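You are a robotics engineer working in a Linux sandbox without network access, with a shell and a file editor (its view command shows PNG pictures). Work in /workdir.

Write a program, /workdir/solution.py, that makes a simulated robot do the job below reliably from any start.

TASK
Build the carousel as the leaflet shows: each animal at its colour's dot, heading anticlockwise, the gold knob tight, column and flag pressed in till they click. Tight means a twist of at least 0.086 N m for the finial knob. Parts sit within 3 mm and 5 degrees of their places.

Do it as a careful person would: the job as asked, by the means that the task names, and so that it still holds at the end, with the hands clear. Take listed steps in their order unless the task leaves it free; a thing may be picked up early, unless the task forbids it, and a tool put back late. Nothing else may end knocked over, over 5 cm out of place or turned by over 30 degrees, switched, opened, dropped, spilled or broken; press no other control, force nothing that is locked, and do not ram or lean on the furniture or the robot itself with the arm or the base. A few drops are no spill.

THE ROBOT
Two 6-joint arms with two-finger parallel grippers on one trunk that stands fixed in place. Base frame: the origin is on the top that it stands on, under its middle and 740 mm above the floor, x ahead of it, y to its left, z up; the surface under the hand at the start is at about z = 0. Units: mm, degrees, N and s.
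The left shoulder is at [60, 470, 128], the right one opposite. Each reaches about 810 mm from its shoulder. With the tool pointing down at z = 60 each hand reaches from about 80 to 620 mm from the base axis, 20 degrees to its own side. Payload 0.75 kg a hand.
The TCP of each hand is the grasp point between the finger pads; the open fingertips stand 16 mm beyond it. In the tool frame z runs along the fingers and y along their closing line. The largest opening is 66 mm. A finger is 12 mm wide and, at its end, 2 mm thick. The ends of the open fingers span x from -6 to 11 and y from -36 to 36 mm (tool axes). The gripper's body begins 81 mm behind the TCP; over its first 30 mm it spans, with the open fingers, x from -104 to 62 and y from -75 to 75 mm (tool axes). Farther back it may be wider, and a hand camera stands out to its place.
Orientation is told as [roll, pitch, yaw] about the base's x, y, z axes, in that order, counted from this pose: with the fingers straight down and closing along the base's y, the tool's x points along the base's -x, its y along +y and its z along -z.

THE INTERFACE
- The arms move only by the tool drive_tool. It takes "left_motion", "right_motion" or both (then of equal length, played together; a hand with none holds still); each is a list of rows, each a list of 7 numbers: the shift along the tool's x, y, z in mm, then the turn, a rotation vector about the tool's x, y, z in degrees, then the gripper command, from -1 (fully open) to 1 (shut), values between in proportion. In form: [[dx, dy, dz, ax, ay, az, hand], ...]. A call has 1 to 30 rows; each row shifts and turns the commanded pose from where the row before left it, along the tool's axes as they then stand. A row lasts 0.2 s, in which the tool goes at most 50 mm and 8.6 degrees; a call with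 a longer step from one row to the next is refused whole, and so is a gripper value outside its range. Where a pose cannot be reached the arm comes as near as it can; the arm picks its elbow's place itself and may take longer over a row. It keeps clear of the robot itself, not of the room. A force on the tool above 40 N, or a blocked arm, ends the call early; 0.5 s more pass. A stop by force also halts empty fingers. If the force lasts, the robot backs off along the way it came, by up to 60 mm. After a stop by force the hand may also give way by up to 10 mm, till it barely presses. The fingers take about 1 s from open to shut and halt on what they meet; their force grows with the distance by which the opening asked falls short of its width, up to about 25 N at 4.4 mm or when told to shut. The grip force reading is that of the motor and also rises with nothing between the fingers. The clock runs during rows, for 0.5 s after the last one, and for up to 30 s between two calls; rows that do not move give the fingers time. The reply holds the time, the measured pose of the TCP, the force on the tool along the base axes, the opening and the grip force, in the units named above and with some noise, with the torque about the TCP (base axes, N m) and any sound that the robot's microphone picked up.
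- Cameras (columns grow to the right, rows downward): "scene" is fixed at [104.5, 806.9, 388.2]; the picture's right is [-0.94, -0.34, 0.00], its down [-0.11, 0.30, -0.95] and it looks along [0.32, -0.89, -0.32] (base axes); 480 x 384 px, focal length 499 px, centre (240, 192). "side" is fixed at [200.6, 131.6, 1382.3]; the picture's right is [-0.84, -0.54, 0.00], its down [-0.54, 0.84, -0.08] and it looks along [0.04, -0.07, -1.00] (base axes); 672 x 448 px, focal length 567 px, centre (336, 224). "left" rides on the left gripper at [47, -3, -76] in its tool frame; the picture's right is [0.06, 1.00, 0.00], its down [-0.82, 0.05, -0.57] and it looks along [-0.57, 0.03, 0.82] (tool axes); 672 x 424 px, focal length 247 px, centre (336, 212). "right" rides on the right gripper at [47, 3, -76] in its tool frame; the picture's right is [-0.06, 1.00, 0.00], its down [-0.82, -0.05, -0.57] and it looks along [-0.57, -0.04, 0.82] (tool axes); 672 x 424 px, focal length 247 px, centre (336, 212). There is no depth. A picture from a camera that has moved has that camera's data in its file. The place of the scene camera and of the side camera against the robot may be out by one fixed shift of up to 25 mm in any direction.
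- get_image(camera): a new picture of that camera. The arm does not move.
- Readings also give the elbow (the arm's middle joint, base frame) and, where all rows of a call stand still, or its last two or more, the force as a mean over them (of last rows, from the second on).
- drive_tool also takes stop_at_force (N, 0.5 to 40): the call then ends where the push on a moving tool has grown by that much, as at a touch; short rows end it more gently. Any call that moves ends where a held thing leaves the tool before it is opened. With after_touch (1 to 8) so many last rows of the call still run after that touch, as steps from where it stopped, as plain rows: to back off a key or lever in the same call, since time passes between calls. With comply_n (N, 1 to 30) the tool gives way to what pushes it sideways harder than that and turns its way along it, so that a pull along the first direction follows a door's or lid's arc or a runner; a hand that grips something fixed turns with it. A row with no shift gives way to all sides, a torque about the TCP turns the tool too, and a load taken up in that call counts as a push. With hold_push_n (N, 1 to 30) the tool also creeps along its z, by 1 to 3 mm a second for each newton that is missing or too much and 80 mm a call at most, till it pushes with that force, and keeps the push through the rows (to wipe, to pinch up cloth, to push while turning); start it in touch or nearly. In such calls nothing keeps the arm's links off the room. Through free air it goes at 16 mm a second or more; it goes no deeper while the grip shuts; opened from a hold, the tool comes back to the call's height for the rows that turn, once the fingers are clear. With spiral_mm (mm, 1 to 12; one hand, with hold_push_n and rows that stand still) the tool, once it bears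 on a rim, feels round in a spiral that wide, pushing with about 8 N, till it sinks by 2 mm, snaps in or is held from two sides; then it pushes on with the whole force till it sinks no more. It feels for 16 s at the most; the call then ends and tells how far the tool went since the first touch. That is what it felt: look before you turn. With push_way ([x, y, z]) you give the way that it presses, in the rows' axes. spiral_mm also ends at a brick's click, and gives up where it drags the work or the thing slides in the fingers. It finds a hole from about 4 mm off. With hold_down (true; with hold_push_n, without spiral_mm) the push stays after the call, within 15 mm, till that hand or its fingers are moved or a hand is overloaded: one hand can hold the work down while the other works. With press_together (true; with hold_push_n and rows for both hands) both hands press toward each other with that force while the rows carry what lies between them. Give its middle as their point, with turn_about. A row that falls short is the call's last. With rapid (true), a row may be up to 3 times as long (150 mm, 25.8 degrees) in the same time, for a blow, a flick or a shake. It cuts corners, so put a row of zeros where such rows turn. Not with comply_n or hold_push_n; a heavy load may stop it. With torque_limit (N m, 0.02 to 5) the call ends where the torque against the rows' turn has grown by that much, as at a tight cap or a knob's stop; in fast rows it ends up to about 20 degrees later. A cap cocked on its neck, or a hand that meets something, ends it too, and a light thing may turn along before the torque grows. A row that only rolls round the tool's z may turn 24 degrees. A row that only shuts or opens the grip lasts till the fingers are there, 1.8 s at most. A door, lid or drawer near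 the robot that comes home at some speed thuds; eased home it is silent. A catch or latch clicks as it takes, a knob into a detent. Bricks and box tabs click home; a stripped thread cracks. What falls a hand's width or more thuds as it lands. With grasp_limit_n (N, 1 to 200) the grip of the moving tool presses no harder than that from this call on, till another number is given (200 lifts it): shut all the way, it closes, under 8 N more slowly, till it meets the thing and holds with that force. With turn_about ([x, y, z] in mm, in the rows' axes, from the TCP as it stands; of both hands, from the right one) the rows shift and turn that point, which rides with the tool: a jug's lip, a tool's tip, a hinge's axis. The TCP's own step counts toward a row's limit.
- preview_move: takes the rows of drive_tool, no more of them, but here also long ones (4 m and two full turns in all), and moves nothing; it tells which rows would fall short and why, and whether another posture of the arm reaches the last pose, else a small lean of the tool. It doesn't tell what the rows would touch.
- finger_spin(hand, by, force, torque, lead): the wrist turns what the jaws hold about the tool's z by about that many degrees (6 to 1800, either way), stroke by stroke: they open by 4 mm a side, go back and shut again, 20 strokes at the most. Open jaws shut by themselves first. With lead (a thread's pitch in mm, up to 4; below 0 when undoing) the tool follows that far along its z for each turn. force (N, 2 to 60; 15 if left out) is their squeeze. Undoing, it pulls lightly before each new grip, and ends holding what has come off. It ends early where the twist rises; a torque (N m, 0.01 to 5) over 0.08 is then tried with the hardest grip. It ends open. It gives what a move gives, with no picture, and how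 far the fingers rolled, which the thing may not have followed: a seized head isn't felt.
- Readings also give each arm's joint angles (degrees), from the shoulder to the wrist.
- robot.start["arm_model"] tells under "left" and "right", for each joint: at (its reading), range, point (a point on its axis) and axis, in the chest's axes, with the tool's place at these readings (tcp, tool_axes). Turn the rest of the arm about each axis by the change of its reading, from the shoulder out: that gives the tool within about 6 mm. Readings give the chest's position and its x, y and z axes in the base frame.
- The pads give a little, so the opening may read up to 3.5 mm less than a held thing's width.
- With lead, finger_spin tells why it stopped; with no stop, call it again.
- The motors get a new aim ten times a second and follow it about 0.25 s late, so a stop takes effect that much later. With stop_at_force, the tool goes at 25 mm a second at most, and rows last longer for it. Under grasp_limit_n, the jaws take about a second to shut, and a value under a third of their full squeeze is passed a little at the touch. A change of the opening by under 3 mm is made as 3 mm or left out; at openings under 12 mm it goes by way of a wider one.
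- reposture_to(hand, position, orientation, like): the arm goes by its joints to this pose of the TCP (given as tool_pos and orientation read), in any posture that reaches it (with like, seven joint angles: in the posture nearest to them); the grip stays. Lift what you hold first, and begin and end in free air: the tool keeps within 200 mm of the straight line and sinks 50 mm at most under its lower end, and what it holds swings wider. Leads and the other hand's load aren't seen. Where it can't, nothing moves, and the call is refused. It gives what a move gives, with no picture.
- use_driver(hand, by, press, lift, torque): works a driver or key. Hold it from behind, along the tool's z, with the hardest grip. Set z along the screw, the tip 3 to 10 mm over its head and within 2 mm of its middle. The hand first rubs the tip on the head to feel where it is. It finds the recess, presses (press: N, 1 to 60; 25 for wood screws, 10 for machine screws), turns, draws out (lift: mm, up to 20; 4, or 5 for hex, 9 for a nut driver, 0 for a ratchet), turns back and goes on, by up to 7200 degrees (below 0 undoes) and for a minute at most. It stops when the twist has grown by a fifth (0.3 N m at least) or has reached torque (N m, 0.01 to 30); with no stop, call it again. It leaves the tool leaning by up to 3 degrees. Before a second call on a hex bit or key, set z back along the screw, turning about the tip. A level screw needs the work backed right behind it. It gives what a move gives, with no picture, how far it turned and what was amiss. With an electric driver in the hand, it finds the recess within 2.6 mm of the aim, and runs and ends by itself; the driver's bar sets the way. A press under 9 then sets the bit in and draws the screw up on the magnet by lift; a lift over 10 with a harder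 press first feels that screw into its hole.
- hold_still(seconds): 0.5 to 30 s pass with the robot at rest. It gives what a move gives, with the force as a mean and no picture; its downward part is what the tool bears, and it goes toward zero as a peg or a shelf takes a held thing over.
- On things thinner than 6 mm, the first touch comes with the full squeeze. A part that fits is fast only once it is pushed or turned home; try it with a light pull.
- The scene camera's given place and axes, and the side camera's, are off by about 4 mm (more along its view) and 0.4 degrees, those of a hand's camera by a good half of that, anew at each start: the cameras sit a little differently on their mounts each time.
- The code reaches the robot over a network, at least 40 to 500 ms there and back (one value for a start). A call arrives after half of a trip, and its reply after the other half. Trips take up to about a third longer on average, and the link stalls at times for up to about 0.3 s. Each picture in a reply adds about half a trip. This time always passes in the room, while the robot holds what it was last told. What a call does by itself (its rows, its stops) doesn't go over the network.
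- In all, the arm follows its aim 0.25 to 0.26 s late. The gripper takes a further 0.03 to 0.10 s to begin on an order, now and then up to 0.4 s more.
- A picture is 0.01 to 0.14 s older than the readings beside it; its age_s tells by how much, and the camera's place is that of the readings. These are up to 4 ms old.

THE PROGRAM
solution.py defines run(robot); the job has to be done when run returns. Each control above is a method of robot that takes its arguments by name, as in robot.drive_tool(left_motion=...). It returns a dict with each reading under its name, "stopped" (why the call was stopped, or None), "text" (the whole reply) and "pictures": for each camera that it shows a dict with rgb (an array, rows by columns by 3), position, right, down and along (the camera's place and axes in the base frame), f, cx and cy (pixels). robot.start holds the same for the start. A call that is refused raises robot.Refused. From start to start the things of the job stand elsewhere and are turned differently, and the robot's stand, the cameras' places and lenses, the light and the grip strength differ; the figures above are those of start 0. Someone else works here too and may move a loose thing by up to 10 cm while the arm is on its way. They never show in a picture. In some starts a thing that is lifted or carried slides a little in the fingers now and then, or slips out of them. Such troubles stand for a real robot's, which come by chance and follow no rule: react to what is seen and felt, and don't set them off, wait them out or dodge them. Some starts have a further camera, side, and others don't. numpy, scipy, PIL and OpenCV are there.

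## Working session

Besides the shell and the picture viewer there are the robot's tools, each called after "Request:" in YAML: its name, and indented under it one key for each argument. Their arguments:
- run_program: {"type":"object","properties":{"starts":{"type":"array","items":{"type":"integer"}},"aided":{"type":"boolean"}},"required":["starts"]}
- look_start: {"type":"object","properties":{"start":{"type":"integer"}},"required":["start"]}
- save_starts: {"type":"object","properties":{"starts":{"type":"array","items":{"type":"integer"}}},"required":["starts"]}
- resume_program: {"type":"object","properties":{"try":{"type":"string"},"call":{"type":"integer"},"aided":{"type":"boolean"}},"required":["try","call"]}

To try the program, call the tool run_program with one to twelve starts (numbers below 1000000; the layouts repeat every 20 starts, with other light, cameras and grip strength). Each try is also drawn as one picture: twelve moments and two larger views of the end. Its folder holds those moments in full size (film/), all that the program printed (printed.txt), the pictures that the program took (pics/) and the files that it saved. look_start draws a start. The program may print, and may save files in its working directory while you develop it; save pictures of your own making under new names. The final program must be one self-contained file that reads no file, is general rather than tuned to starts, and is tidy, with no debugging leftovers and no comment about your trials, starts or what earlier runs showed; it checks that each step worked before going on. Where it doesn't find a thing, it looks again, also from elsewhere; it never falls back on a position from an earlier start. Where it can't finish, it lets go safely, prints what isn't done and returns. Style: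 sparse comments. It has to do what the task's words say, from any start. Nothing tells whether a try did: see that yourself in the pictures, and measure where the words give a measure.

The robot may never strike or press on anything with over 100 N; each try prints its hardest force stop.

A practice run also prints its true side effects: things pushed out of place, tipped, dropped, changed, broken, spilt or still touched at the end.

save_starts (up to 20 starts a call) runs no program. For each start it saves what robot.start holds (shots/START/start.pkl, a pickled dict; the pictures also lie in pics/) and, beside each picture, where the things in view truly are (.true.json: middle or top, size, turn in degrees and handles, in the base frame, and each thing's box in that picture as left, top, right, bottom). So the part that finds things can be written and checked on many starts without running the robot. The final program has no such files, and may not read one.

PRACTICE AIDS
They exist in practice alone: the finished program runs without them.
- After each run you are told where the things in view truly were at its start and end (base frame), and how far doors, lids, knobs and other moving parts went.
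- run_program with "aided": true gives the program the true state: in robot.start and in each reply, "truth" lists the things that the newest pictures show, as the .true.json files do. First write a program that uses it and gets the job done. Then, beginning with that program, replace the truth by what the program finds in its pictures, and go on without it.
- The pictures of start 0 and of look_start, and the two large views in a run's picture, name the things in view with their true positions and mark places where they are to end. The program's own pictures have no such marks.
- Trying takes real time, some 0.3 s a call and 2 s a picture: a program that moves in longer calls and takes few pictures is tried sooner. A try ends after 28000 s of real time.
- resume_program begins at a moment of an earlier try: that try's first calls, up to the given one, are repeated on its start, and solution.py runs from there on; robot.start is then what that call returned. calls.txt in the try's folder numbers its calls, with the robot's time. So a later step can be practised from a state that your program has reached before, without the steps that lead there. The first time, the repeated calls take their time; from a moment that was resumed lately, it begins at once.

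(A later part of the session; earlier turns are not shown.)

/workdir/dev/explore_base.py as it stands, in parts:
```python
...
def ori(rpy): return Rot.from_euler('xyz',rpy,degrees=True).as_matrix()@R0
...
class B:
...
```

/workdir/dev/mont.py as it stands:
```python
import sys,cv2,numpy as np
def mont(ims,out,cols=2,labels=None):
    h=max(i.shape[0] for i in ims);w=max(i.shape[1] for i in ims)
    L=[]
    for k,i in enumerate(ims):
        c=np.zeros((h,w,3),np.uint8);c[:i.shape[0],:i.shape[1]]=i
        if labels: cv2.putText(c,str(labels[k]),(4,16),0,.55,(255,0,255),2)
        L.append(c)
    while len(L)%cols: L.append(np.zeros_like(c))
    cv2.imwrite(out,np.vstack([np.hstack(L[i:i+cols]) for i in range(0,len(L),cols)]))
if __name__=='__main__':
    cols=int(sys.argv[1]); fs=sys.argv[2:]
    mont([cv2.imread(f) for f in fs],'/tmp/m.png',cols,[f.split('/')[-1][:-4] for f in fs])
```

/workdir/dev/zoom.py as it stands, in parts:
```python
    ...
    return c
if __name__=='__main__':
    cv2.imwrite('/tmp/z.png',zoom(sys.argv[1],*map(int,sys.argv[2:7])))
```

Request:
run_program:
  starts: [0]

```text
start 0: the program ran to its end; ended at 198 s after 101 calls; force stops 0; side effects: none; picture: runs/004_start0/film.png
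truly, at the start (base frame, mm): carousel plinth middle [298.0, 32.0, 20.0], turned 169.0 degrees; wooden elephant middle [254.0, 356.0, 37.0], turned -92.0 degrees; wooden tiger middle [249.0, 250.0, 37.0], turned -92.0 degrees; wooden turtle middle [319.0, 355.0, 33.0], turned -92.0 degrees; wooden tapir middle [314.0, 244.0, 36.0], turned -92.0 degrees; striped pole middle [405.0, 383.0, 63.0], turned 178.0 degrees; striped pole middle [403.0, 327.0, 63.0], turned 178.0 degrees; striped pole middle [400.0, 271.0, 63.0], turned 178.0 degrees; striped pole middle [398.0, 215.0, 63.0], turned 178.0 degrees; carousel canopy middle [354.0, -298.0, 24.0], turned -177.0 degrees; centre column middle [251.0, -185.0, 82.0], turned -97.0 degrees; finial knob middle [223.0, -262.0, 16.0], turned 173.0 degrees; pennant flag middle [224.0, -347.0, 28.0], turned -97.0 degrees; carousel parts tray middle [332.0, 302.0, 13.0], turned -92.0 degrees; carousel parts tray middle [323.0, -274.0, 10.0], turned -97.0 degrees; carousel leaflet middle [595.0, 15.0, 133.0], turned -91.0 degrees
truly, at the end (base frame, mm): carousel plinth middle [298.0, 32.0, 20.0], turned 169.0 degrees; wooden elephant middle [254.0, 356.0, 37.0], turned -92.0 degrees; wooden tiger middle [249.0, 250.0, 37.0], turned -92.0 degrees; wooden turtle middle [319.0, 355.0, 33.0], turned -92.0 degrees; wooden tapir middle [314.0, 244.0, 36.0], turned -92.0 degrees; striped pole middle [405.0, 383.0, 63.0], turned 178.0 degrees; striped pole middle [403.0, 327.0, 63.0], turned 178.0 degrees; striped pole middle [400.0, 271.0, 63.0], turned 178.0 degrees; striped pole middle [398.0, 215.0, 63.0], turned 178.0 degrees; carousel canopy middle [354.0, -298.0, 24.0], turned -177.0 degrees; centre column middle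 [251.0, -185.0, 82.0], turned -97.0 degrees; finial knob middle [223.0, -262.0, 16.0], turned 173.0 degrees; pennant flag middle [224.0, -347.0, 28.0], turned -97.0 degrees; carousel parts tray middle [323.0, -274.0, 10.0], turned -97.0 degrees; carousel parts tray middle [332.0, 302.0, 13.0], turned -92.0 degrees
```

```bash
cd /workdir; grep -c . runs/004_start0/out.txt; grep -E "TOO|\[\"" runs/004_start0/out.txt | cut -c1-260; head -6 runs/004_start0/out.txt | cut -c1-200; python3 - <<'E'
import pickle,cv2,numpy as np,sys
sys.path.insert(0,'dev')
from explore_base import *
from mont import mont
L=pickle.load(open('runs/004_start0/log.pkl','rb'))
out=[]
for l in L:
    if l['tag']=='img shape':
        p=l['rep']['pictures']['scene']; t=np.array(l['last']['left_tool_pos']);R=ori(l['last']['left_orientation'])
        k=2
        ax=0 if abs(R[:,0]@p['right'])>.7 else 1
        u,v=np.meshgrid(np.arange(-140*k,140*k)/k,np.arange(-220*k,30*k)/k)
        X=t+u[...,None]*R[:,ax]+v[...,None]*R[:,2]-p['position']
        z=X@p['along']
        im=cv2.remap(p['rgb'],(X@p['right']/z*p['f']+p['cx']-.5).astype('f'),(X@p['down']/z*p['f']+p['cy']-.5).astype('f'),cv2.INTER_CUBIC)
        im=(255*(im/255.)**.55).astype(np.uint8)
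        for i in range(0,560,20*k): im[::5,i]=(0,255,0) if i!=280 else (255,0,0)
        for i in range(0,500,20*k): im[i,::5]=(0,255,0) if i!=440 else (255,0,0)
        out.append(im[...,::-1]); print(ax,(t-p['position'])@p['along'])
mont(out,'/tmp/m.png',3)
E
```

```text
54
r  cmd [ 250. -320.  280.] err [3.2 2.6 1.3] [ 0.3  0.1 -0.2] F [4.3, 4.0, 2.9] op 66.1 t 2.3  
l  cmd [285.7 309.  280. ] err [ 1.6 -1.8 -0.9] [-0.   0.2  0.1] F [2.8, -2.5, 3.0] op 66.1 t 4.4  
l shape cmd [266.2 362.3 226.3] err [0.8 1.4 0.6] [-1.1 -0.6 -0.3] F [2.3, 0.1, 0.6] op 66.1 t 6.9  
l shape cmd [266.2 362.3 226.3] err [-1.   1.5  0.7] [-0.8 -0.4  0.2] F [-2.6, 1.3, -1.6] op 66.1 t 11.7  
l shape cmd [266.2 362.3 226.3] err [-0.7  1.5  1.1] [-0.7 -0.5  0.1] F [-1.5, 0.8, -0.9] op 19.6 t 14.9  
l  cmd [250. 330. 280.] err [-0.9  2.8 -5.7] [ 0.5  1.  -0.2] F [-0.8, 0.3, -2.3] op 65.9 t 18.6  
0 498.84680999999995
1 498.1432199999999
1 498.11074999999994
```

View /tmp/m.png

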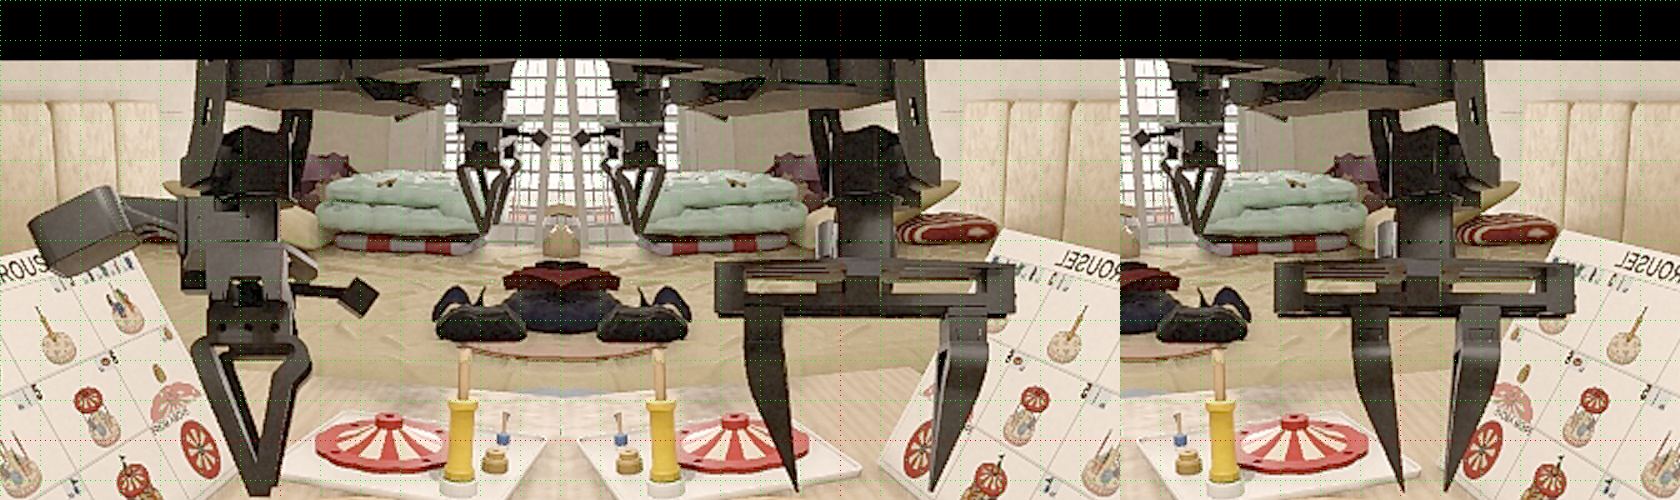

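```bash
cd /workdir
cat > dev/geom.py <<'E'
import itertools

import cv2
import numpy as np
from scipy.spatial.transform import Rotation

UP = np.array([0.0, 0.0, 1.0])
DOWN_POSE = np.diag([-1.0, 1.0, -1.0])


# ---------------------------------------------------------------- poses

def rot(vec):
    return cv2.Rodrigues(np.asarray(vec, float))[0]


def rotvec(R):
    return Rotation.from_matrix(R).as_rotvec()


def rz(deg):
    return rot(UP * np.radians(deg))


def pose(p=(0, 0, 0), R=None):
    T = np.eye(4)
    T[:3, 3] = p
    if R is not None:
        T[:3, :3] = R
    return T


def inv(T):
    return pose(-T[:3, :3].T @ T[:3, 3], T[:3, :3].T)


def apply(T, X):
    return np.asarray(X, float) @ T[:3, :3].T + T[:3, 3]


def nudge(T, d):
    """T shifted by d[:3] and turned about its own origin by d[3:], in the outer axes."""
    return pose(T[:3, 3] + d[:3], rot(d[3:]) @ T[:3, :3])


def between(A, B):
    """The nudge that takes A to B."""
    return np.r_[B[:3, 3] - A[:3, 3], rotvec(B[:3, :3] @ A[:3, :3].T)]


def blend(A, B, share):
    return nudge(A, between(A, B) * share)


def yaw_of(T):
    return np.degrees(np.arctan2(T[1, 0] - T[0, 1], T[0, 0] + T[1, 1]))


def tilt_of(T):
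    return np.degrees(np.arccos(np.clip(T[2, 2], -1, 1)))


def wrap(deg, period=360.0):
    return (deg + period / 2) % period - period / 2


def polar(r, deg):
    a = np.radians(deg)
    return np.stack([r * np.cos(a), r * np.sin(a)], -1)


def unit(v):
    return v / np.maximum(np.linalg.norm(v, axis=-1, keepdims=True), 1e-9)


def norm(v):
    return float(np.linalg.norm(v))


def spread(mm, deg):
    return np.r_[np.broadcast_to(mm, 3), np.radians(np.broadcast_to(deg, 3))]


# ---------------------------------------------------------------- solids

def slab(o, D, lo, hi):
    with np.errstate(divide='ignore', invalid='ignore'):
        a, b = (lo - o) / D, (hi - o) / D
    return np.minimum(a, b), np.maximum(a, b)


class Cone:
    """A frustum along z, perhaps with painted sectors: (count, first middle, width, paint)."""

    def __init__(self, r0, r1, z0, z1, paint, at=(0, 0), sectors=None):
        self.r0, self.r1, self.z0, self.z1 = r0, r1, z0, z1
        self.paint, self.sectors = paint, sectors
        self.at = np.array([at[0], at[1], 0.0])
        self.slope = (r1 - r0) / (z1 - z0)
        self.middle = self.at + UP * (z0 + z1) / 2
        self.size = np.hypot(max(r0, r1), (z1 - z0) / 2)

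    def hit(self, o, D):
        o = o - self.at
        ta, tb = slab(o[2], D[:, 2], self.z0, self.z1)
        r, dr = self.r0 + self.slope * (o[2] - self.z0), self.slope * D[:, 2]
        a = D[:, 0] ** 2 + D[:, 1] ** 2 - dr ** 2
        b = D[:, :2] @ o[:2] - r * dr
        c = o[:2] @ o[:2] - r * r
        with np.errstate(divide='ignore', invalid='ignore'):
            t = (-b - np.sqrt(b * b - a * c)) / a
            t = np.where(a * ta * ta + 2 * b * ta + c <= 0, ta, t)
            return np.where((t >= ta) & (t <= tb) & (t > 0), t, np.inf)

    def paint_at(self, X):
        if not self.sectors:
            return self.paint
        count, first, width, paint = self.sectors
        off = wrap(np.degrees(np.arctan2(X[:, 1], X[:, 0])) - first, 360 / count)
        return np.where(abs(off) < width / 2, paint, self.paint)

    def curves(self, o, step):
        out = []
        for r, z in [(self.r0, self.z0), (self.r1, self.z1)][self.z1 - self.z0 < 0.3:]:
            a = np.linspace(0, 360, max(12, int(6.3 * r / step)), endpoint=False)
            out.append((np.c_[polar(r, a), z + 0 * a], np.c_[polar(1, a + 90), 0 * a]))
        n = int(np.hypot(self.z1 - self.z0, self.r1 - self.r0) / step + 0.5)
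        if n:
            z = self.z0 + (np.arange(n) + 0.5) / n * (self.z1 - self.z0)
            r = self.r0 + self.slope * (z - self.z0)
            o = o - self.at
            c = (self.r0 + self.slope * (o[2] - self.z0)) / max(norm(o[:2]), 1e-6)
            sides = []
            if abs(c) < 1:
                sides = list(np.degrees(np.arctan2(o[1], o[0]) + np.arccos(c) * np.array([1, -1])))
            if self.sectors:
                count, first, width, _ = self.sectors
                sides += [first + k * 360 / count + s * width / 2 for k in range(count) for s in (1, -1)]
            for a in sides:
                out.append((np.c_[polar(r, a), z], np.tile(unit(np.r_[polar(self.slope, a), 1]), (n, 1))))
        return np.vstack([x for x, _ in out]) + self.at, np.vstack([t for _, t in out])


class Plate:
    """A polygon (further loops are holes) drawn out from lo to hi; axes names its u, v and depth."""
    FINE = 4

    def __init__(self, loops, lo, hi, paint, axes='xyz'):
        self.loops = [np.array(loop, float).reshape(-1, 2) for loop in loops]
        self.paint = paint
        self.M = np.eye(3)[['xyz'.index(a) for a in axes]]
        self.lo = np.r_[self.loops[0].min(0), lo]
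        self.hi = np.r_[self.loops[0].max(0), hi]
        self.middle = (self.lo + self.hi) / 2 @ self.M
        self.size = norm(self.hi - self.lo) / 2
        w, h = ((self.hi - self.lo)[:2] * self.FINE + 2).astype(int)
        self.mask = np.zeros((h, w), np.uint8)
        cv2.fillPoly(self.mask, [np.rint((p - self.lo[:2]) * self.FINE).astype(np.int32) for p in self.loops], 1)

    def hit(self, o, D):
        o, D = self.M @ o, D @ self.M.T
        ta, tb = slab(o, D, self.lo, self.hi)
        ta, tb = ta.max(1), tb.min(1)
        out = np.full(len(D), np.inf)
        k = np.flatnonzero((ta <= tb) & (ta > 0))
        t = ta[k, None] + (tb - ta)[k, None] * np.linspace(0, 1, 12)
        uv = np.rint((o[:2] - self.lo[:2] + t[..., None] * D[k, None, :2]) * self.FINE).astype(int)
        out[k] = np.where(self.mask[uv[..., 1], uv[..., 0]], t, np.inf).min(1)
        return out

    def paint_at(self, X):
        return self.paint

    def curves(self, o, step):
        X, T = [], []
        o, depth = self.M @ o, self.hi[2] - self.lo[2]
        for loop in self.loops:
            side = np.roll(loop, -1, 0) - loop
            length = np.linalg.norm(side, axis=1)
            ends = np.cumsum(length)
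            s = np.linspace(0, ends[-1], max(12, int(ends[-1] / step)), endpoint=False) + step / 3
            k = np.searchsorted(ends, s % ends[-1])
            along = s % ends[-1] - (ends - length)[k]
            way = unit(side)
            sharp = (way * np.roll(way, 1, 0)).sum(1) < 0.7
            keep = ~(sharp[k] & (along < 1) | np.roll(sharp, -1)[k] & (length[k] - along < 1))
            P = (loop[k] + way[k] * along[:, None])[keep]
            for w in [self.lo[2], self.hi[2]][depth < 0.3:]:
                X.append(np.c_[P, np.full(len(P), w)])
                T.append(np.c_[way[k][keep], np.zeros(len(P))])
            facing = side[:, 0] * (o[1] - loop[:, 1]) > side[:, 1] * (o[0] - loop[:, 0])
            n = int(depth / step)
            for corner in loop[facing != np.roll(facing, 1)] if n else []:
                X.append(np.c_[np.tile(corner, (n, 1)), self.lo[2] + (np.arange(n) + 0.5) / n * depth])
                T.append(np.tile(UP, (n, 1)))
        return np.vstack(X) @ self.M, np.vstack(T) @ self.M


def rect(x0, x1, y0, y1):
    return np.array([[x0, y0], [x1, y0], [x1, y1], [x0, y1]], float)


def block(x0, x1, y0, y1, z0, z1, paint):
    return Plate([rect(x0, x1, y0, y1)], z0, z1, paint)
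E
cat > dev/vis0.py <<'E'
from geom import *
ANY, BLACK, HOLE, WOOD, RED, WHITE, YELLOW, GOLD, BLUE, GREEN, ORANGE, HAND, BAND = range(13)
RGB = np.array([(185,160,130),(35,32,30),(85,55,30),(220,170,105),(160,32,30),(210,198,180),(205,155,25),(170,120,40),(45,85,140),(100,160,110),(200,90,30),(30,27,24),(170,90,50)],float)
LOGS=np.log(RGB+12)
class View:
    def __init__(s,pic):
        s.rgb=pic['rgb'].astype(np.float32); s.f=pic['f']; s.c=np.array([pic['cx'],pic['cy']])-.5
        U,_,V=np.linalg.svd(np.c_[pic['right'],pic['down'],pic['along']])
        s.T=pose(pic['position'],U@V)
    def project(s,X,T=None):
        Y=apply(inv(s.T if T is None else T),X); return Y[...,:2]/Y[...,2:]*s.f+s.c, Y[...,2]
    def rays(s,uv): return unit(np.c_[(uv-s.c)/s.f,np.ones(len(uv))])@s.T[:3,:3].T
    def sample(s,uv): return cv2.remap(s.rgb,uv[...,0].astype(np.float32),uv[...,1].astype(np.float32),cv2.INTER_LINEAR,borderMode=cv2.BORDER_REPLICATE)
def cast(bodies,o,D):
    t=np.full(len(D),np.inf); paint=np.full(len(D),ANY); who=np.full(len(D),-1)
    for i,(pieces,T) in enumerate(bodies):
        oo=apply(inv(T),o); DD=D@T[:3,:3]
        for p in pieces:
            m=p.middle-oo
            k=np.flatnonzero(m@m-np.maximum(DD@m,0)**2<p.size**2)
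            if len(k):
                h=p.hit(oo,DD[k]); near=h<t[k]; k=k[near]
                t[k]=h[near]; who[k]=i; paint[k]=p.paint_at(oo+DD[k]*t[k,None])
    return t,paint,who
def edges(view,bodies,i,gap=4,side=1.5):
    pieces,T=bodies[i]; o=view.T[:3,3]; oo=apply(inv(T),o)
    cur=[p.curves(oo,max(1.,gap*norm(p.middle-oo)/view.f)) for p in pieces]
    X=np.vstack([c[0] for c in cur]); Tn=np.vstack([c[1] for c in cur])
    pid=np.concatenate([np.full(len(c[0]),j) for j,c in enumerate(cur)])
    W=apply(T,X); uv,z=view.project(W)
    h,w=view.rgb.shape[:2]
    k=(z>15)&(uv>4).all(1)&(uv<[w-5,h-5]).all(1)
    X,Tn,W,uv,z,pid=X[k],Tn[k],W[k],uv[k],z[k],pid[k]
    d=unit(view.project(apply(T,X+.1*Tn))[0]-uv); n=np.c_[-d[:,1],d[:,0]]
    off=np.array([-side,side,-5,5])
    t,paint,who=[a.reshape(-1,4) for a in cast(bodies,o,view.rays((uv[:,None]+off[:,None]*n[:,None]).reshape(-1,2)))]
    dist=np.linalg.norm(W-o,axis=1)[:,None]
    t1,_,_=cast(bodies,o,unit(W-o))
    k=(paint[:,0]!=paint[:,1])&(t1>dist[:,0]-2.5)&(who[:,:2]==i).any(1)&~((who[:,:2]!=i)&(t[:,:2]<dist-6)).any(1)&~((paint==HAND)&(who!=i)).any(1)
    return dict(X=X[k],Tn=Tn[k],n=n[k],a=paint[k,0],b=paint[k,1],pid=pid[k])
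def contrast(a,b):
    d=LOGS[b]-LOGS[a]; lum=d.mean(-1,keepdims=True)
    dark=np.isin(a,(BLACK,HOLE,HAND))|np.isin(b,(BLACK,HOLE,HAND))
    w=np.where(dark[:,None],lum+0*d,d-.85*lum)
    w=unit(w); return w,(w*d).sum(-1)
def match(view,uv,n,a,b,span):
    s=np.arange(-span-3,span+3.1,.5); tg=np.c_[n[:,1],-n[:,0]]
    base=uv[:,None]+s[:,None]*n[:,None]
    C=sum(view.sample(base+j*tg[:,None]) for j in(-1,0,1))/3
    w,size=contrast(a,b)
    L=(np.log(C+12)*w[:,None]).sum(-1)
    g=(L[:,9:-3]-L[:,3:-9])/size[:,None]; ss=s[6:-6]
    peak=np.zeros_like(g,bool); peak[:,1:-1]=(g[:,1:-1]>=g[:,:-2])&(g[:,1:-1]>g[:,2:])
    sc=np.where(peak&(g>.25),np.minimum(g,.7)*np.exp(-.5*(ss/(.8*span))**2),0)
    j=sc.argmax(1); r=np.arange(len(j)); ok=sc[r,j]>0
    win=C[r[:,None],j[:,None]+np.arange(2,11)]
    dc=win[:,-1]-win[:,0]
    al=np.clip(((win-win[:,:1])*dc[:,None]).sum(-1)/np.maximum((dc*dc).sum(-1),1)[:,None],-.1,1.1)
    fine=2-.5*(al.sum(1)-.5*(al[:,0]+al[:,-1]))
    return ss[j]+fine,ok,g[r,j]
def hand_pieces(op):
    P=[]
    for s in(1,-1):
        for z0,z1,x,th in((0,17,13,7),(-20,0,19,13),(-45,-20,27,20),(-72,-45,29,24)):
            y=sorted((s*(op/2-1),s*(op/2+th+1)))
            P.append(block(-x,x,y[0],y[1],z0,z1,HAND))
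    return P
def draw(view,uv,n=None,off=None,ok=None,k=2):
    im=cv2.resize(view.rgb.astype(np.uint8)[...,::-1],None,fx=k,fy=k,interpolation=cv2.INTER_CUBIC)
    for i,p in enumerate(uv):
        c=(0,255,0) if ok is None or ok[i] else (255,0,255)
        cv2.circle(im,tuple(np.rint(((p+.5)*k-.5)*16).astype(int)),10,c,-1,cv2.LINE_AA,4)
    return im
E
cat > dev/pl2.py <<'E'
import pickle,sys,time
from vis0 import *
from explore_base import ori
from scipy.optimize import least_squares
def plinth(g):
    P=[Cone(90,90,8,40,WOOD)]
    for k,c in enumerate((ORANGE,GREEN,BLACK,BLUE)):
        R=rz(90*k)[:2,:2]
        P+=[Cone(g['dr'],g['dr'],40,40.05,c,polar(g['dp'],90*k)),Cone(g['hr'],g['hr'],40,40.05,HOLE,polar(g['hp'],90*k+45)),
            Plate([rect(g['sp']-g['sw'],g['sp']+g['sw'],-g['sl'],g['sl'])@R.T],40,40.05,HOLE)]
    P.append(block(-g['c'],g['c'],-g['c'],g['c'],40,40.05,HOLE))
    return P
G=dict(dr=8,dp=77,hr=5.6,hp=76,sp=56,sw=7.3,sl=18.5,c=11.3)
def fit(v,bodies,T0,spans=(14,9,6,4,2.5,2)):
    for it,span in enumerate(spans):
        if it in(0,2,4):
            E=edges(v,bodies,0); k=E['pid']>0; E={a:b[k] for a,b in E.items()}
        W=apply(bodies[0][1],E['X']); uv,_=v.project(W)
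        off,ok,g=match(v,uv,E['n'],E['a'],E['b'],span)
        tgt=uv+off[:,None]*E['n']
        def res(d):
            T=nudge(v.T,d*spread(1,.5))
            r=((v.project(W[ok],T)[0]-tgt[ok])*E['n'][ok]).sum(1)
            return np.r_[r,between(T0,T)/spread(30,10)]
        s=least_squares(res,np.zeros(6),loss='cauchy',f_scale=max(.3,span/6))
        Tn=nudge(v.T,s.x*spread(1,.5)); D=Tn@inv(v.T); v.T=Tn
        bodies[1]=(bodies[1][0],D@bodies[1][1])
    r=np.full(len(ok),9.); r[ok]=s.fun[:-6]
    return E,r,tgt
if __name__=='__main__':
    L=pickle.load(open('../runs/004_start0/log.pkl','rb'))
    TP=pose([298,32,0],rz(169)); out=[]; ims=[]
    for l in L:
        if l['tag']!='img cal': continue
        h=list(l['rep']['pictures'])[0]
        best=None
        t0=time.time()
        for dy in (0,):
            v=View(l['rep']['pictures'][h]); T0=v.T.copy()
            Tt=pose(l['last'][h+'_tool_pos'],ori(l['last'][h+'_orientation']))
            bodies=[(plinth(G),TP),(hand_pieces(66),Tt)]
            E=edges(v,bodies,0,side=3); k=E['pid']>0; E={a:b[k] for a,b in E.items()}
            w,size=contrast(E['a'],E['b']); LL=View.__new__(View); LL.rgb=cv2.GaussianBlur(np.log(v.rgb+12),(0,0),1.5)
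            sc=[]
            for a in np.arange(-6,6.1,2):
                uv,_=v.project(apply(TP@pose(R=rz(a)),E['X']))
                sh=np.array(list(itertools.product(range(-30,31,2),repeat=2)),float)
                U=uv[None]+sh[:,None]
                g=((LL.sample(U+3*E['n'])-LL.sample(U-3*E['n']))*w).sum(-1)/size
                s=np.clip(g,-.5,.7).mean(1); j=s.argmax(); sc.append((s[j],a,*sh[j]))
            _,a,sx,sy=max(sc)
            Tn=TP@pose(R=rz(-a))@inv(TP)@v.T@pose(R=rot([sy/v.f,-sx/v.f,0]))
            bodies[1]=(bodies[1][0],Tn@inv(v.T)@Tt); v.T=Tn
            E,r,tgt=fit(v,bodies,T0,(8,6,4,3,2.5,2))
        ok=abs(r)<.8
        Tt2=v.T@inv(T0)@Tt; d=between(Tt,Tt2)
        print(h[0],len(r),'%.2f %.2f'%(ok.mean(),np.median(abs(r))),d[:3].round(1),np.degrees(d[3:]).round(1))
        out.append(dict(h=h,E=E,r=r,tgt=tgt,T=v.T,T0=T0,Tt=Tt,last=l['last'],cmd=l['cmd'],f=v.f,c=v.c))
        if len(out) in(3,30): ims.append(draw(v,v.project(apply(TP,E['X']))[0],ok=ok)[:700,270:1070])
    pickle.dump(out,open('/tmp/cal0.pkl','wb')); cv2.imwrite('/tmp/z.png',np.hstack(ims))
E
cd dev; time python3 pl2.py
```

```text
Traceback (most recent call last):
  File "/workdir/dev/pl2.py", line 42, in <module>
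    E=edges(v,bodies,0,side=3); k=E['pid']>0; E={a:b[k] for a,b in E.items()}
  File "/workdir/dev/vis0.py", line 27, in edges
    cur=[p.curves(oo,max(1.,gap*norm(p.middle-oo)/view.f)) for p in pieces]
         ~~~~~~~~^^^^^^^^^^^^^^^^^^^^^^^^^^^^^^^^^^^^^^^^^
  File "/workdir/dev/geom.py", line 188, in curves
    for w in [self.lo[2], self.hi[2]][depth < 0.3:]:
             ~~~~~~~~~~~~~~~~~~~~~~~~^^^^^^^^^^^^^^
TypeError: slice indices must be integers or None or have an __index__ method

real	0m0.619s
user	0m0.536s
sys	0m0.159s
```

View /tmp/z.png

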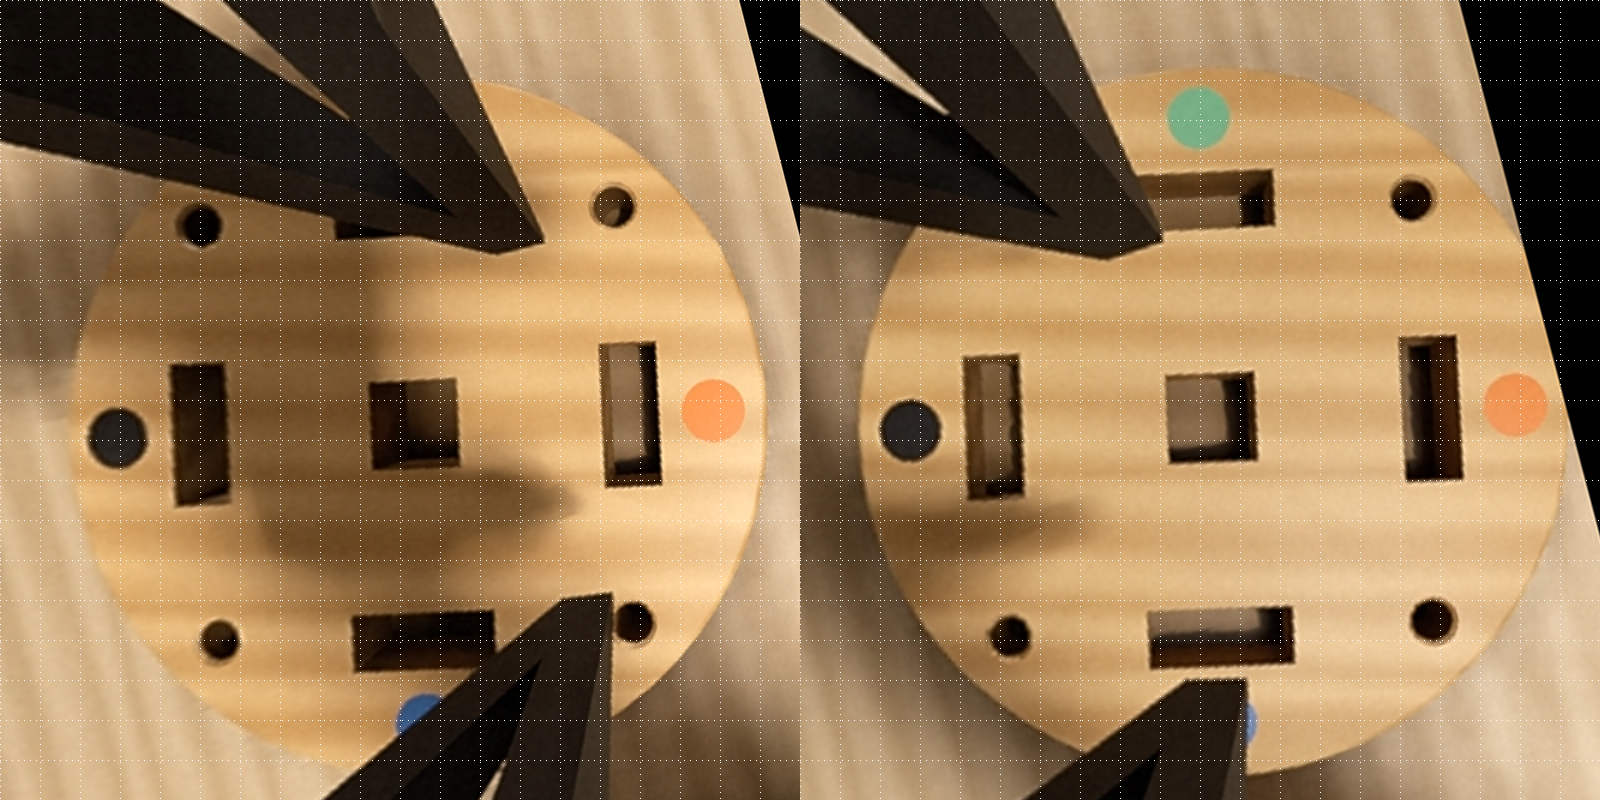

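```bash
cd /workdir/dev; sed -i 's/\[depth < 0.3:\]/[int(depth < 0.3):]/; s/\[self.z1 - self.z0 < 0.3:\]/[int(self.z1 - self.z0 < 0.3):]/' geom.py; time python3 pl2.py
```

```text
l 201 0.93 0.16 [-3.  -5.1  5. ] [-0.2  0.1 -2.8]
l 199 0.93 0.19 [-2.7 -6.1  4.3] [ 0.2 -0.2 -2.7]
l 200 0.95 0.16 [ 1.1 -2.8  5.3] [-1.5 -1.1 -2.3]
l 200 0.89 0.21 [-1.1  1.4  6.4] [-0.4 -1.3 -2.5]
l 201 0.96 0.18 [-1.3 -4.5  6. ] [ 0.3 -0.9 -2.6]
l 202 0.90 0.20 [-1.9  1.3  6.8] [-0.4 -1.4 -2.4]
l 207 0.91 0.17 [-1.6 -6.   4.2] [ 0.1  0.1 -2.7]
l 193 0.98 0.12 [-1.3 -4.   5.4] [-0.9 -0.5 -2.6]
l 199 0.94 0.17 [ 0.  -4.2  5.5] [-0.9 -0.6 -2.6]
l 210 0.93 0.15 [-1.1 -3.2  4.9] [-1.  -0.5 -2.7]
l 199 0.91 0.21 [-3.1 -6.   3.6] [ 0.7 -0.1 -2.7]
l 194 0.96 0.19 [-2.1 -3.8  5.5] [-0.4  0.7 -2.6]
l 219 0.93 0.18 [-0.  -5.3  3.6] [-0.1 -0.2 -2.7]
l 191 0.96 0.15 [-4.5 -3.1  5.9] [ 0.3 -0.2 -2.7]
l 196 0.86 0.16 [ 0.8 -4.5  4.3] [-0.8 -0.4 -2.7]
l 200 0.94 0.20 [-3.  -1.6  6.4] [-0.3  0.2 -2.7]
l 192 0.96 0.12 [ 1.6 -3.   4.7] [-1.4 -1.2 -2.3]
l 213 0.99 0.14 [-2.  -3.9  4.5] [-1.   0.2 -2.6]
l 199 0.93 0.17 [-3.2 -5.7  4.7] [ 0.2 -0.  -2.7]
l 186 0.96 0.17 [-0.2 -4.1  4.9] [-0.6 -0.7 -2.6]
l 198 0.98 0.16 [-2.6 -3.   6.8] [-0.3 -1.  -2.6]
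l 206 0.97 0.12 [ 2.2 -2.8  5.1] [-1.  -1.3 -2.4]
r 196 0.90 0.24 [3.1 1.  3.8] [-0.8 -2.3 -0.5]
r 195 0.96 0.19 [-0.   1.2  0.8] [-1.1 -2.1 -0.6]
r 174 0.95 0.19 [ 3.  -1.1 -0.1] [-1.7 -1.8 -0.1]
r 198 0.93 0.18 [1.4 0.3 0.8] [-0.9 -2.5  0.1]
r 199 0.96 0.20 [0.5 0.5 0.1] [-1.  -2.2 -0.5]
r 200 0.96 0.20 [ 0.4  0.1 -0.9] [-1.5 -2.5 -0.2]
r 197 0.93 0.20 [1.6 0.2 0.6] [-1.7 -2.2 -0.5]
r 190 0.92 0.17 [-0.5  0.5 -1.2] [-1.7 -2.2 -0.3]
r 190 0.96 0.19 [ 1.7 -0.8  0. ] [-1.5 -2.2  0. ]
r 192 0.93 0.18 [0.3 0.7 0.9] [-0.7 -2.2  0.3]
r 191 0.89 0.22 [ 2.2 -0.1  1.3] [-1.1 -2.   0.3]
r 181 0.92 0.23 [ 3.2 -1.4 -0.3] [-1.5 -1.7  0.2]
r 191 0.90 0.22 [ 2.8 -0.2  2.6] [-1.  -2.4  0.1]
r 184 0.92 0.19 [ 3.8 -0.4  1.2] [-1.  -2.   0.1]
r 197 0.91 0.20 [0.4 1.7 1.6] [-0.8 -2.2 -0.1]
r 192 0.96 0.22 [ 3.  -0.8 -1.9] [-1.5 -1.8 -0.2]
r 199 0.92 0.13 [ 0.1  0.7 -1.8] [-1.8 -2.  -0.4]
r 202 0.91 0.20 [0.2 1.6 2.3] [-0.4 -2.4  0.3]
r 203 0.90 0.16 [-0.1  0.4 -2.4] [-2.2 -1.8 -0.3]
r 188 0.95 0.22 [1.6 0.3 2.2] [-0.7 -2.5 -0. ]
r 193 0.95 0.22 [2.8 0.3 2.7] [-1.  -2.3 -0.1]
r 182 0.95 0.17 [0.4 1.  1.4] [-0.6 -2.4  0.1]
real	0m5.735s
user	0m6.006s
sys	0m0.376s
```

```bash
cd /workdir/dev; cat > pl3.py <<'E'
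import pickle
from vis0 import *
from pl2 import G
from explore_base import ori
from scipy.optimize import least_squares
D=pickle.load(open('/tmp/cal0.pkl','rb'))
TP=pose([298,32,0],rz(169))
# linear bundle adjustment over the pattern's dimensions
names=['dr','dp','hr','hp','sp','sw','sl','c','dz','k1','f']
def dX(E):
    X=E['X'];pid=E['pid']-1; J=np.zeros((len(X),len(names),3))
    for i,(x,p) in enumerate(zip(X,pid)):
        if p==12:
            a=int(abs(x[1])>abs(x[0])); J[i,7,a]=np.sign(x[a]); continue
        k,t=divmod(p,3); e=np.r_[polar(1,90*k),0]; e2=np.r_[polar(1,90*k+90),0]
        if t==0: J[i,0,:2]=unit(x[:2]-polar(G['dp'],90*k)); J[i,1]=e; J[i,8,2]=1
        if t==1: J[i,2,:2]=unit(x[:2]-polar(G['hp'],90*k+45)); J[i,3,:2]=polar(1,90*k+45)
        if t==2:
            J[i,4]=e
            if abs(E['Tn'][i]@e2)>.5: J[i,5]=e*np.sign(x@e-G['sp'])
            else: J[i,6]=e2*np.sign(x@e2)
    return J
for d in D: d['J']=dX(d['E'])
def res(x):
    out=[]
    for i,d in enumerate(D):
        g=x[:len(names)]; T=nudge(d['T'],x[len(names)+6*i:][:6]*spread(1,.5))
        k=abs(d['r'])<1.5
        Y=apply(inv(T)@TP,d['E']['X']+g@d['J']); m=Y[:,:2]/Y[:,2:]
        uv=m*(1+g[9]*.01*(m*m).sum(1,keepdims=True))*(d['f']+g[10])+d['c']
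        out.append(((uv-d['tgt'])*d['E']['n']).sum(1)[k])
    return np.r_[np.concatenate(out),x[4]*100]
s=least_squares(res,np.zeros(len(names)+6*len(D)),loss='cauchy',f_scale=.3,max_nfev=8)
print({n:round(float(G.get(n,0)+v),2) for n,v in zip(names,s.x)},np.median(abs(s.fun)))
for i,d in enumerate(D): d['T']=nudge(d['T'],s.x[len(names)+6*i:][:6]*spread(1,.5))
pickle.dump(D,open('/tmp/cal1.pkl','wb'))
E
time python3 pl3.py
cat > kin1.py <<'E'
import pickle
from vis0 import *
from explore_base import ori
from scipy.optimize import least_squares
D=pickle.load(open('/tmp/cal1.pkl','rb'))
S=pickle.load(open('../shots/0/start.pkl','rb'))
def chain(h,q):
    m=S['arm_model'][h]; T=np.eye(4); P=[];A=[]
    for j in(0,1,3,4,5,6):
        a=unit(np.array(m['axis'][j])); p=np.array(m['point'][j])+[0,0,128]
        P.append(apply(T,p));A.append(T[:3,:3]@a)
        R=rot(a*np.radians(q[j]-m['at'][j])); T=T@pose(p-R@p,R)
    U,_,V=np.linalg.svd(np.array(m['tool_axes']).T)
    return np.array(P),np.array(A),T@pose(np.array(m['tcp'])+[0,0,128],U@V)
np.set_printoptions(suppress=True,linewidth=160)
for h in('left','right'):
    rows=[];Y=[];prev=None;JJ=[];Q=[]
    for d in D:
        if d['h']!=h: continue
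        q=d['last'][h+'_joint angles']; P,A,T=chain(h,q)
        e=between(d['Tt'],d['T']@inv(d['T0'])@d['Tt'])
        t=d['Tt'][:3,3]
        J=np.r_[np.cross(A,t-P).T,A.T]*np.radians(1)
        Q.append(np.array(q)[[0,1,3,4,5,6]])
        dq=np.linalg.solve(J,e); lag=np.linalg.solve(J,between(d['Tt'],pose(*d['cmd'][h])))
        lever=np.cross(A,t-P)[:,2]/1000
        R=d['Tt'][:3,:3]
        base=np.c_[np.eye(6)[:,:3],np.r_[np.cross(np.eye(3),t-[298,32,40]).T,np.eye(3)]*np.radians(1)]
        mount=np.c_[np.r_[R,np.zeros((3,3))],np.r_[np.zeros((3,3)),R]*np.radians(1)]
        scale=np.r_[d['T'][:3,3]-[298,32,40],0,0,0]*.01
        rows.append(dict(J=J,base=base,mount=mount,scale=scale[:,None],sag=J*lever,play=J*np.tanh(lag/.1),lag=J*lag))
        Y.append(e)
        if h=='left' and 0: print(between(T,d['Tt'])[:3].round(1),dq.round(2),lag.round(2))
    W=1/spread(1,.3)
    for use in(['J'],['J','base','mount','scale'],['J','base','mount','scale','sag'],['J','base','mount','scale','play'],['J','base','mount','scale','sag','play'],['J','base','mount','scale','sag','play','lag']):
        A=np.vstack([np.hstack([r[u] for u in use])*W[:,None] for r in rows]); y=np.concatenate([e*W for e in Y])
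        x=np.linalg.solve(A.T@A+np.eye(A.shape[1])*.05,A.T@y); r=(y-A@x).reshape(-1,6)/W
        print(h,use,r[:,:3].std(0).round(2),np.degrees(r[:,3:].std(0)).round(2))
        if len(use)==6:
            i=0
            for u in use: n=rows[0][u].shape[1]; print('     ',u,x[i:i+n].round(2)); i+=n
E
python3 kin1.py
```

```text
{'dr': 7.86, 'dp': 77.32, 'hr': 5.17, 'hp': 76.14, 'sp': 55.99, 'sw': 7.21, 'sl': 18.4, 'c': 11.28, 'dz': 0.37, 'k1': 1.28, 'f': -0.66} 0.11887178396337417
left ['J'] [1.79 2.37 0.71] [0.23 0.14 0.21]
left ['J', 'base', 'mount', 'scale'] [0.16 0.25 0.19] [0.09 0.08 0.03]
left ['J', 'base', 'mount', 'scale', 'sag'] [0.16 0.26 0.18] [0.08 0.08 0.03]
left ['J', 'base', 'mount', 'scale', 'play'] [0.16 0.25 0.18] [0.09 0.08 0.03]
left ['J', 'base', 'mount', 'scale', 'sag', 'play'] [0.15 0.26 0.17] [0.08 0.07 0.03]
      J [ 0.1   0.68 -0.81  0.08 -0.01 -1.47]
      base [-0.35  0.54  1.18  0.09 -0.44  0.36]
      mount [-1.09 -2.01 -3.23  0.02 -0.16  1.52]
      scale [1.65]
      sag [ 0.    0.19 -0.81  0.87 -0.38 -0.  ]
      play [ 0.   -0.    0.01 -0.02 -0.    0.  ]
left ['J', 'base', 'mount', 'scale', 'sag', 'play', 'lag'] [0.14 0.25 0.16] [0.08 0.07 0.04]
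right ['J'] [1.1  0.76 0.51] [0.16 0.09 0.09]
right ['J', 'base', 'mount', 'scale'] [0.21 0.19 0.17] [0.08 0.08 0.04]
right ['J', 'base', 'mount', 'scale', 'sag'] [0.2  0.19 0.16] [0.08 0.08 0.04]
right ['J', 'base', 'mount', 'scale', 'play'] [0.2  0.19 0.18] [0.08 0.08 0.04]
right ['J', 'base', 'mount', 'scale', 'sag', 'play'] [0.2  0.19 0.17] [0.07 0.08 0.04]
      J [ 0.71  0.32 -0.31 -2.3  -0.12  0.37]
      base [ 0.39  0.99 -0.07 -0.25 -0.03  0.03]
      mount [ 0.26 -0.64  0.79  0.17 -0.11  0.51]
      scale [1.33]
      sag [ 0.    0.28 -0.6   0.33  0.88 -0.  ]
      play [ 0.   -0.    0.01  0.    0.01  0.02]
right ['J', 'base', 'mount', 'scale', 'sag', 'play', 'lag'] [0.2  0.19 0.15] [0.07 0.08 0.04]
real	0m6.116s
user	0m7.745s
sys	0m0.160s
```

```bash
cd /workdir/dev
cat > kin2.py <<'E'
import pickle
from vis0 import *
from explore_base import ori
exec(open('kin1.py').read().split("for h in('left','right'):")[0])
for run,lo,hi in(('003',29,64),):
  L=pickle.load(open(f'../runs/{run}_start0/log.pkl','rb')); qp={}
  for l in L[lo:hi]:
    if not l['tag'].startswith('go'): continue
    h='left'; r=l['last']; q=r[h+'_joint angles']; P,A,T=chain(h,q)
    Tt=pose(r[h+'_tool_pos'],ori(r[h+'_orientation']));t=Tt[:3,3]
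    J=np.r_[np.cross(A,t-P).T,A.T]*np.radians(1)
    lag=np.linalg.solve(J,between(Tt,pose(*l['cmd'][h])))
    q=np.array(q)[[0,1,3,4,5,6]]
    print(l['tag'][3:9].ljust(6),(q-qp.get(h,q)).round(1),lag.round(2),between(T,Tt)[:3].round(1)); qp[h]=q
E
python3 kin2.py; python3 - <<'E'
import cv2,numpy as np
im=cv2.imread('/workdir/runs/003_start0/pics/068_left.png',0).astype('f')
im=cv2.imread('/workdir/runs/002_start0/pics/026_left.png').astype('f')
lsd=cv2.createLineSegmentDetector()
import glob
for f in sorted(glob.glob('/workdir/runs/00[23]_start0/pics/0[0-9][1-9]*.png')):
    g=cv2.imread(f,0); L=lsd.detect(g)[0][:,0]; G=cv2.GaussianBlur(g.astype('f'),(0,0),.8)
    for l in L:
        a,b=l[:2],l[2:]; ln=np.linalg.norm(b-a)
        if ln<280: continue
        t=(b-a)/ln;n=np.array([-t[1],t[0]]); s=np.arange(5,ln-5); o=np.arange(-3,3.1,.25)
        P=a+s[:,None,None]*t+o[None,:,None]*n
        v=np.diff(cv2.remap(G,P[...,0].astype('f'),P[...,1].astype('f'),cv2.INTER_LINEAR),axis=1); v=np.maximum(v*np.sign(v.sum()),0)**2
        y=(v*(o[1:]-.125)).sum(1)/(v.sum(1)+1e-6); c=np.polyfit(s-ln/2,y,2); dist=(a-[336,212])@n
        if abs(dist)>100: print(f[-13:],int(ln),int(dist),'k1 %.4f'%(c[0]*247**2/dist), 'rms %.2f'%np.std(y-np.polyval(c,s-ln/2)))
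E
```

```text
plinth [0. 0. 0. 0. 0. 0.] [ 0.14 -1.23  0.64  0.03 -0.58  0.04] [0.1 0.  0. ]
x      [ 0.  -0.1  0.1  0.   0.   0. ] [-0.06 -1.12  0.46  0.18 -0.53 -0.25] [ 0.  -0.2 -0.2]
x      [ 0.   0.   0.   0.  -0.1  0. ] [-0.2  -1.07  0.38  0.19 -0.52 -0.29] [ 0.   0.2 -0.2]
x      [-0.1  0.   0.   0.  -0.1  0. ] [-0.2  -1.01  0.34  0.11 -0.39 -0.35] [ 0.  -0.  -0.1]
x      [ 0.   0.   0.1  0.  -0.1  0. ] [-0.4  -0.93  0.21  0.27 -0.39 -0.73] [0.  0.  0.4]
x      [-0.3  0.   0.   0.   0.  -0.1] [-0.21 -0.82  0.09  0.25 -0.32 -0.55] [0.1 0.1 0.6]
x      [-0.2  0.   0.   0.   0.  -0.2] [-0.19 -0.87  0.15  0.29 -0.43 -0.54] [-0.1 -0.3  0.6]
x      [ 0.  -0.1  0.   0.   0.   0. ] [-0.02 -0.87  0.17  0.22 -0.3  -0.33] [ 0.  -0.4 -0. ]
x      [0.1 0.  0.  0.  0.  0. ] [-0.02 -0.89  0.23  0.2  -0.3  -0.22] [-0.3 -0.4  0.1]
x      [0.1 0.  0.  0.  0.  0. ] [ 0.11 -0.91  0.28  0.18 -0.28 -0.08] [ 0.3 -0.2  0.2]
x      [0.2 0.  0.  0.  0.  0.3] [ 0.01 -0.9   0.32  0.14 -0.31 -0.24] [-0.  -0.1  0.5]
x      [ 0.2 -0.1  0.   0.   0.   0.1] [-0.06 -0.87  0.24  0.23 -0.15 -0.36] [ 0.1  0.1 -0.4]
x      [ 0.1  0.   0.  -0.1  0.   0.2] [ 0.02 -0.92  0.33  0.21 -0.16 -0.26] [ 0.1  0.2 -0.4]
z      [0.  0.  0.2 0.  0.  0. ] [-0.01 -0.84  0.29  0.12 -0.31 -0.14] [-0.2 -0.3  0. ]
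z      [ 0.   0.   0.1  0.  -0.3  0.1] [-0.03 -0.76  0.32  0.17 -0.29 -0.15] [-0.1 -0.   0.2]
z      [ 0.   0.   0.  -0.1 -0.2  0. ] [-0.03 -0.61  0.3   0.18 -0.22 -0.22] [-0.4  0.4  0.1]
z      [ 0.  -0.1  0.1  0.   0.   0. ] [-0.07 -0.56  0.41  0.19 -0.48 -0.21] [-0.4  0.1 -0.3]
0      [0. 0. 0. 0. 0. 0.] [-0.06 -0.52  0.31  0.19 -0.38 -0.12] [-0.4  0.3 -0.5]
0      [0.  0.  0.1 0.  0.  0. ] [-0.07 -0.51  0.27  0.2  -0.36 -0.14] [-0.4 -0.1 -0. ]
0      [0. 0. 0. 0. 0. 0.] [-0.03 -0.52  0.33  0.18 -0.39 -0.08] [-0.1 -0.2  0.2]
0      [ 0.   0.   0.1  0.  -0.1  0.1] [-0.04 -0.52  0.33  0.18 -0.4  -0.1 ] [-0.1 -0.4  0.7]
       [-12.1 -10.8   3.5  19.9  15.9  -1.6] [-0.4  -1.04  0.34  0.41  0.54 -0.52] [0.1 0.1 0.4]
anim   [ 19.6 -11.6  38.3 -44.7 -19.5  49. ] [-0.46 -1.3   0.6   0.68 -0.1  -1.26] [-0.1 -0.2  0.1]
anim   [ -7.3 -24.   18.    0.8  -0.2  -9.5] [-1.67 -1.43 -0.11  1.33  0.49 -3.41] [-0.1 -0.3  0.2]
anim   [-26.7  12.1 -22.1  12.3  -6.4 -35.3] [ 0.15  1.1  -0.71 -0.01  0.22 -0.06] [ 0.2 -0.2 -0. ]
anim   [-12.5   7.9 -12.1  16.3   4.4 -23.1] [ 0.23  0.93 -0.57 -0.22  0.24  0.24] [0.1 0.4 0.2]
       [ -3.8  -8.  -19.1  15.8  42.7 -11.5] [ 0.33 -0.48 -0.96 -0.05  0.86  0.03] [0.2 0.3 0.2]
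       [-0.1  0.  -0.3  0.   0.3  0. ] [ 0.38 -0.44 -0.72 -0.13  0.64 -0.02] [-0.1 -0.1  0. ]
tray   [ 0.  -0.1 -0.1  0.   0.   0. ] [ 0.39 -0.39 -0.63 -0.08  0.58 -0.02] [-0.   0.2 -0.2]
/026_left.png 345 190 k1 -0.0002 rms 0.07
/026_left.png 335 -183 k1 0.0002 rms 0.09
/026_left.png 331 178 k1 0.0036 rms 0.19
/009_left.png 447 170 k1 -0.0002 rms 0.10
/009_left.png 283 -159 k1 -0.0007 rms 0.14
/011_left.png 299 161 k1 0.0003 rms 0.11
/011_left.png 431 190 k1 0.0006 rms 0.17
019_right.png 336 210 k1 0.0035 rms 0.18
019_right.png 304 -198 k1 -0.0004 rms 0.11
/029_left.png 293 -152 k1 0.0006 rms 0.13
/029_left.png 288 148 k1 0.0007 rms 0.14
/037_left.png 292 -151 k1 -0.0042 rms 0.12
085_right.png 377 122 k1 0.0077 rms 0.23
087_right.png 318 -126 k1 -0.0019 rms 0.10
087_right.png 327 132 k1 0.0007 rms 0.12
```

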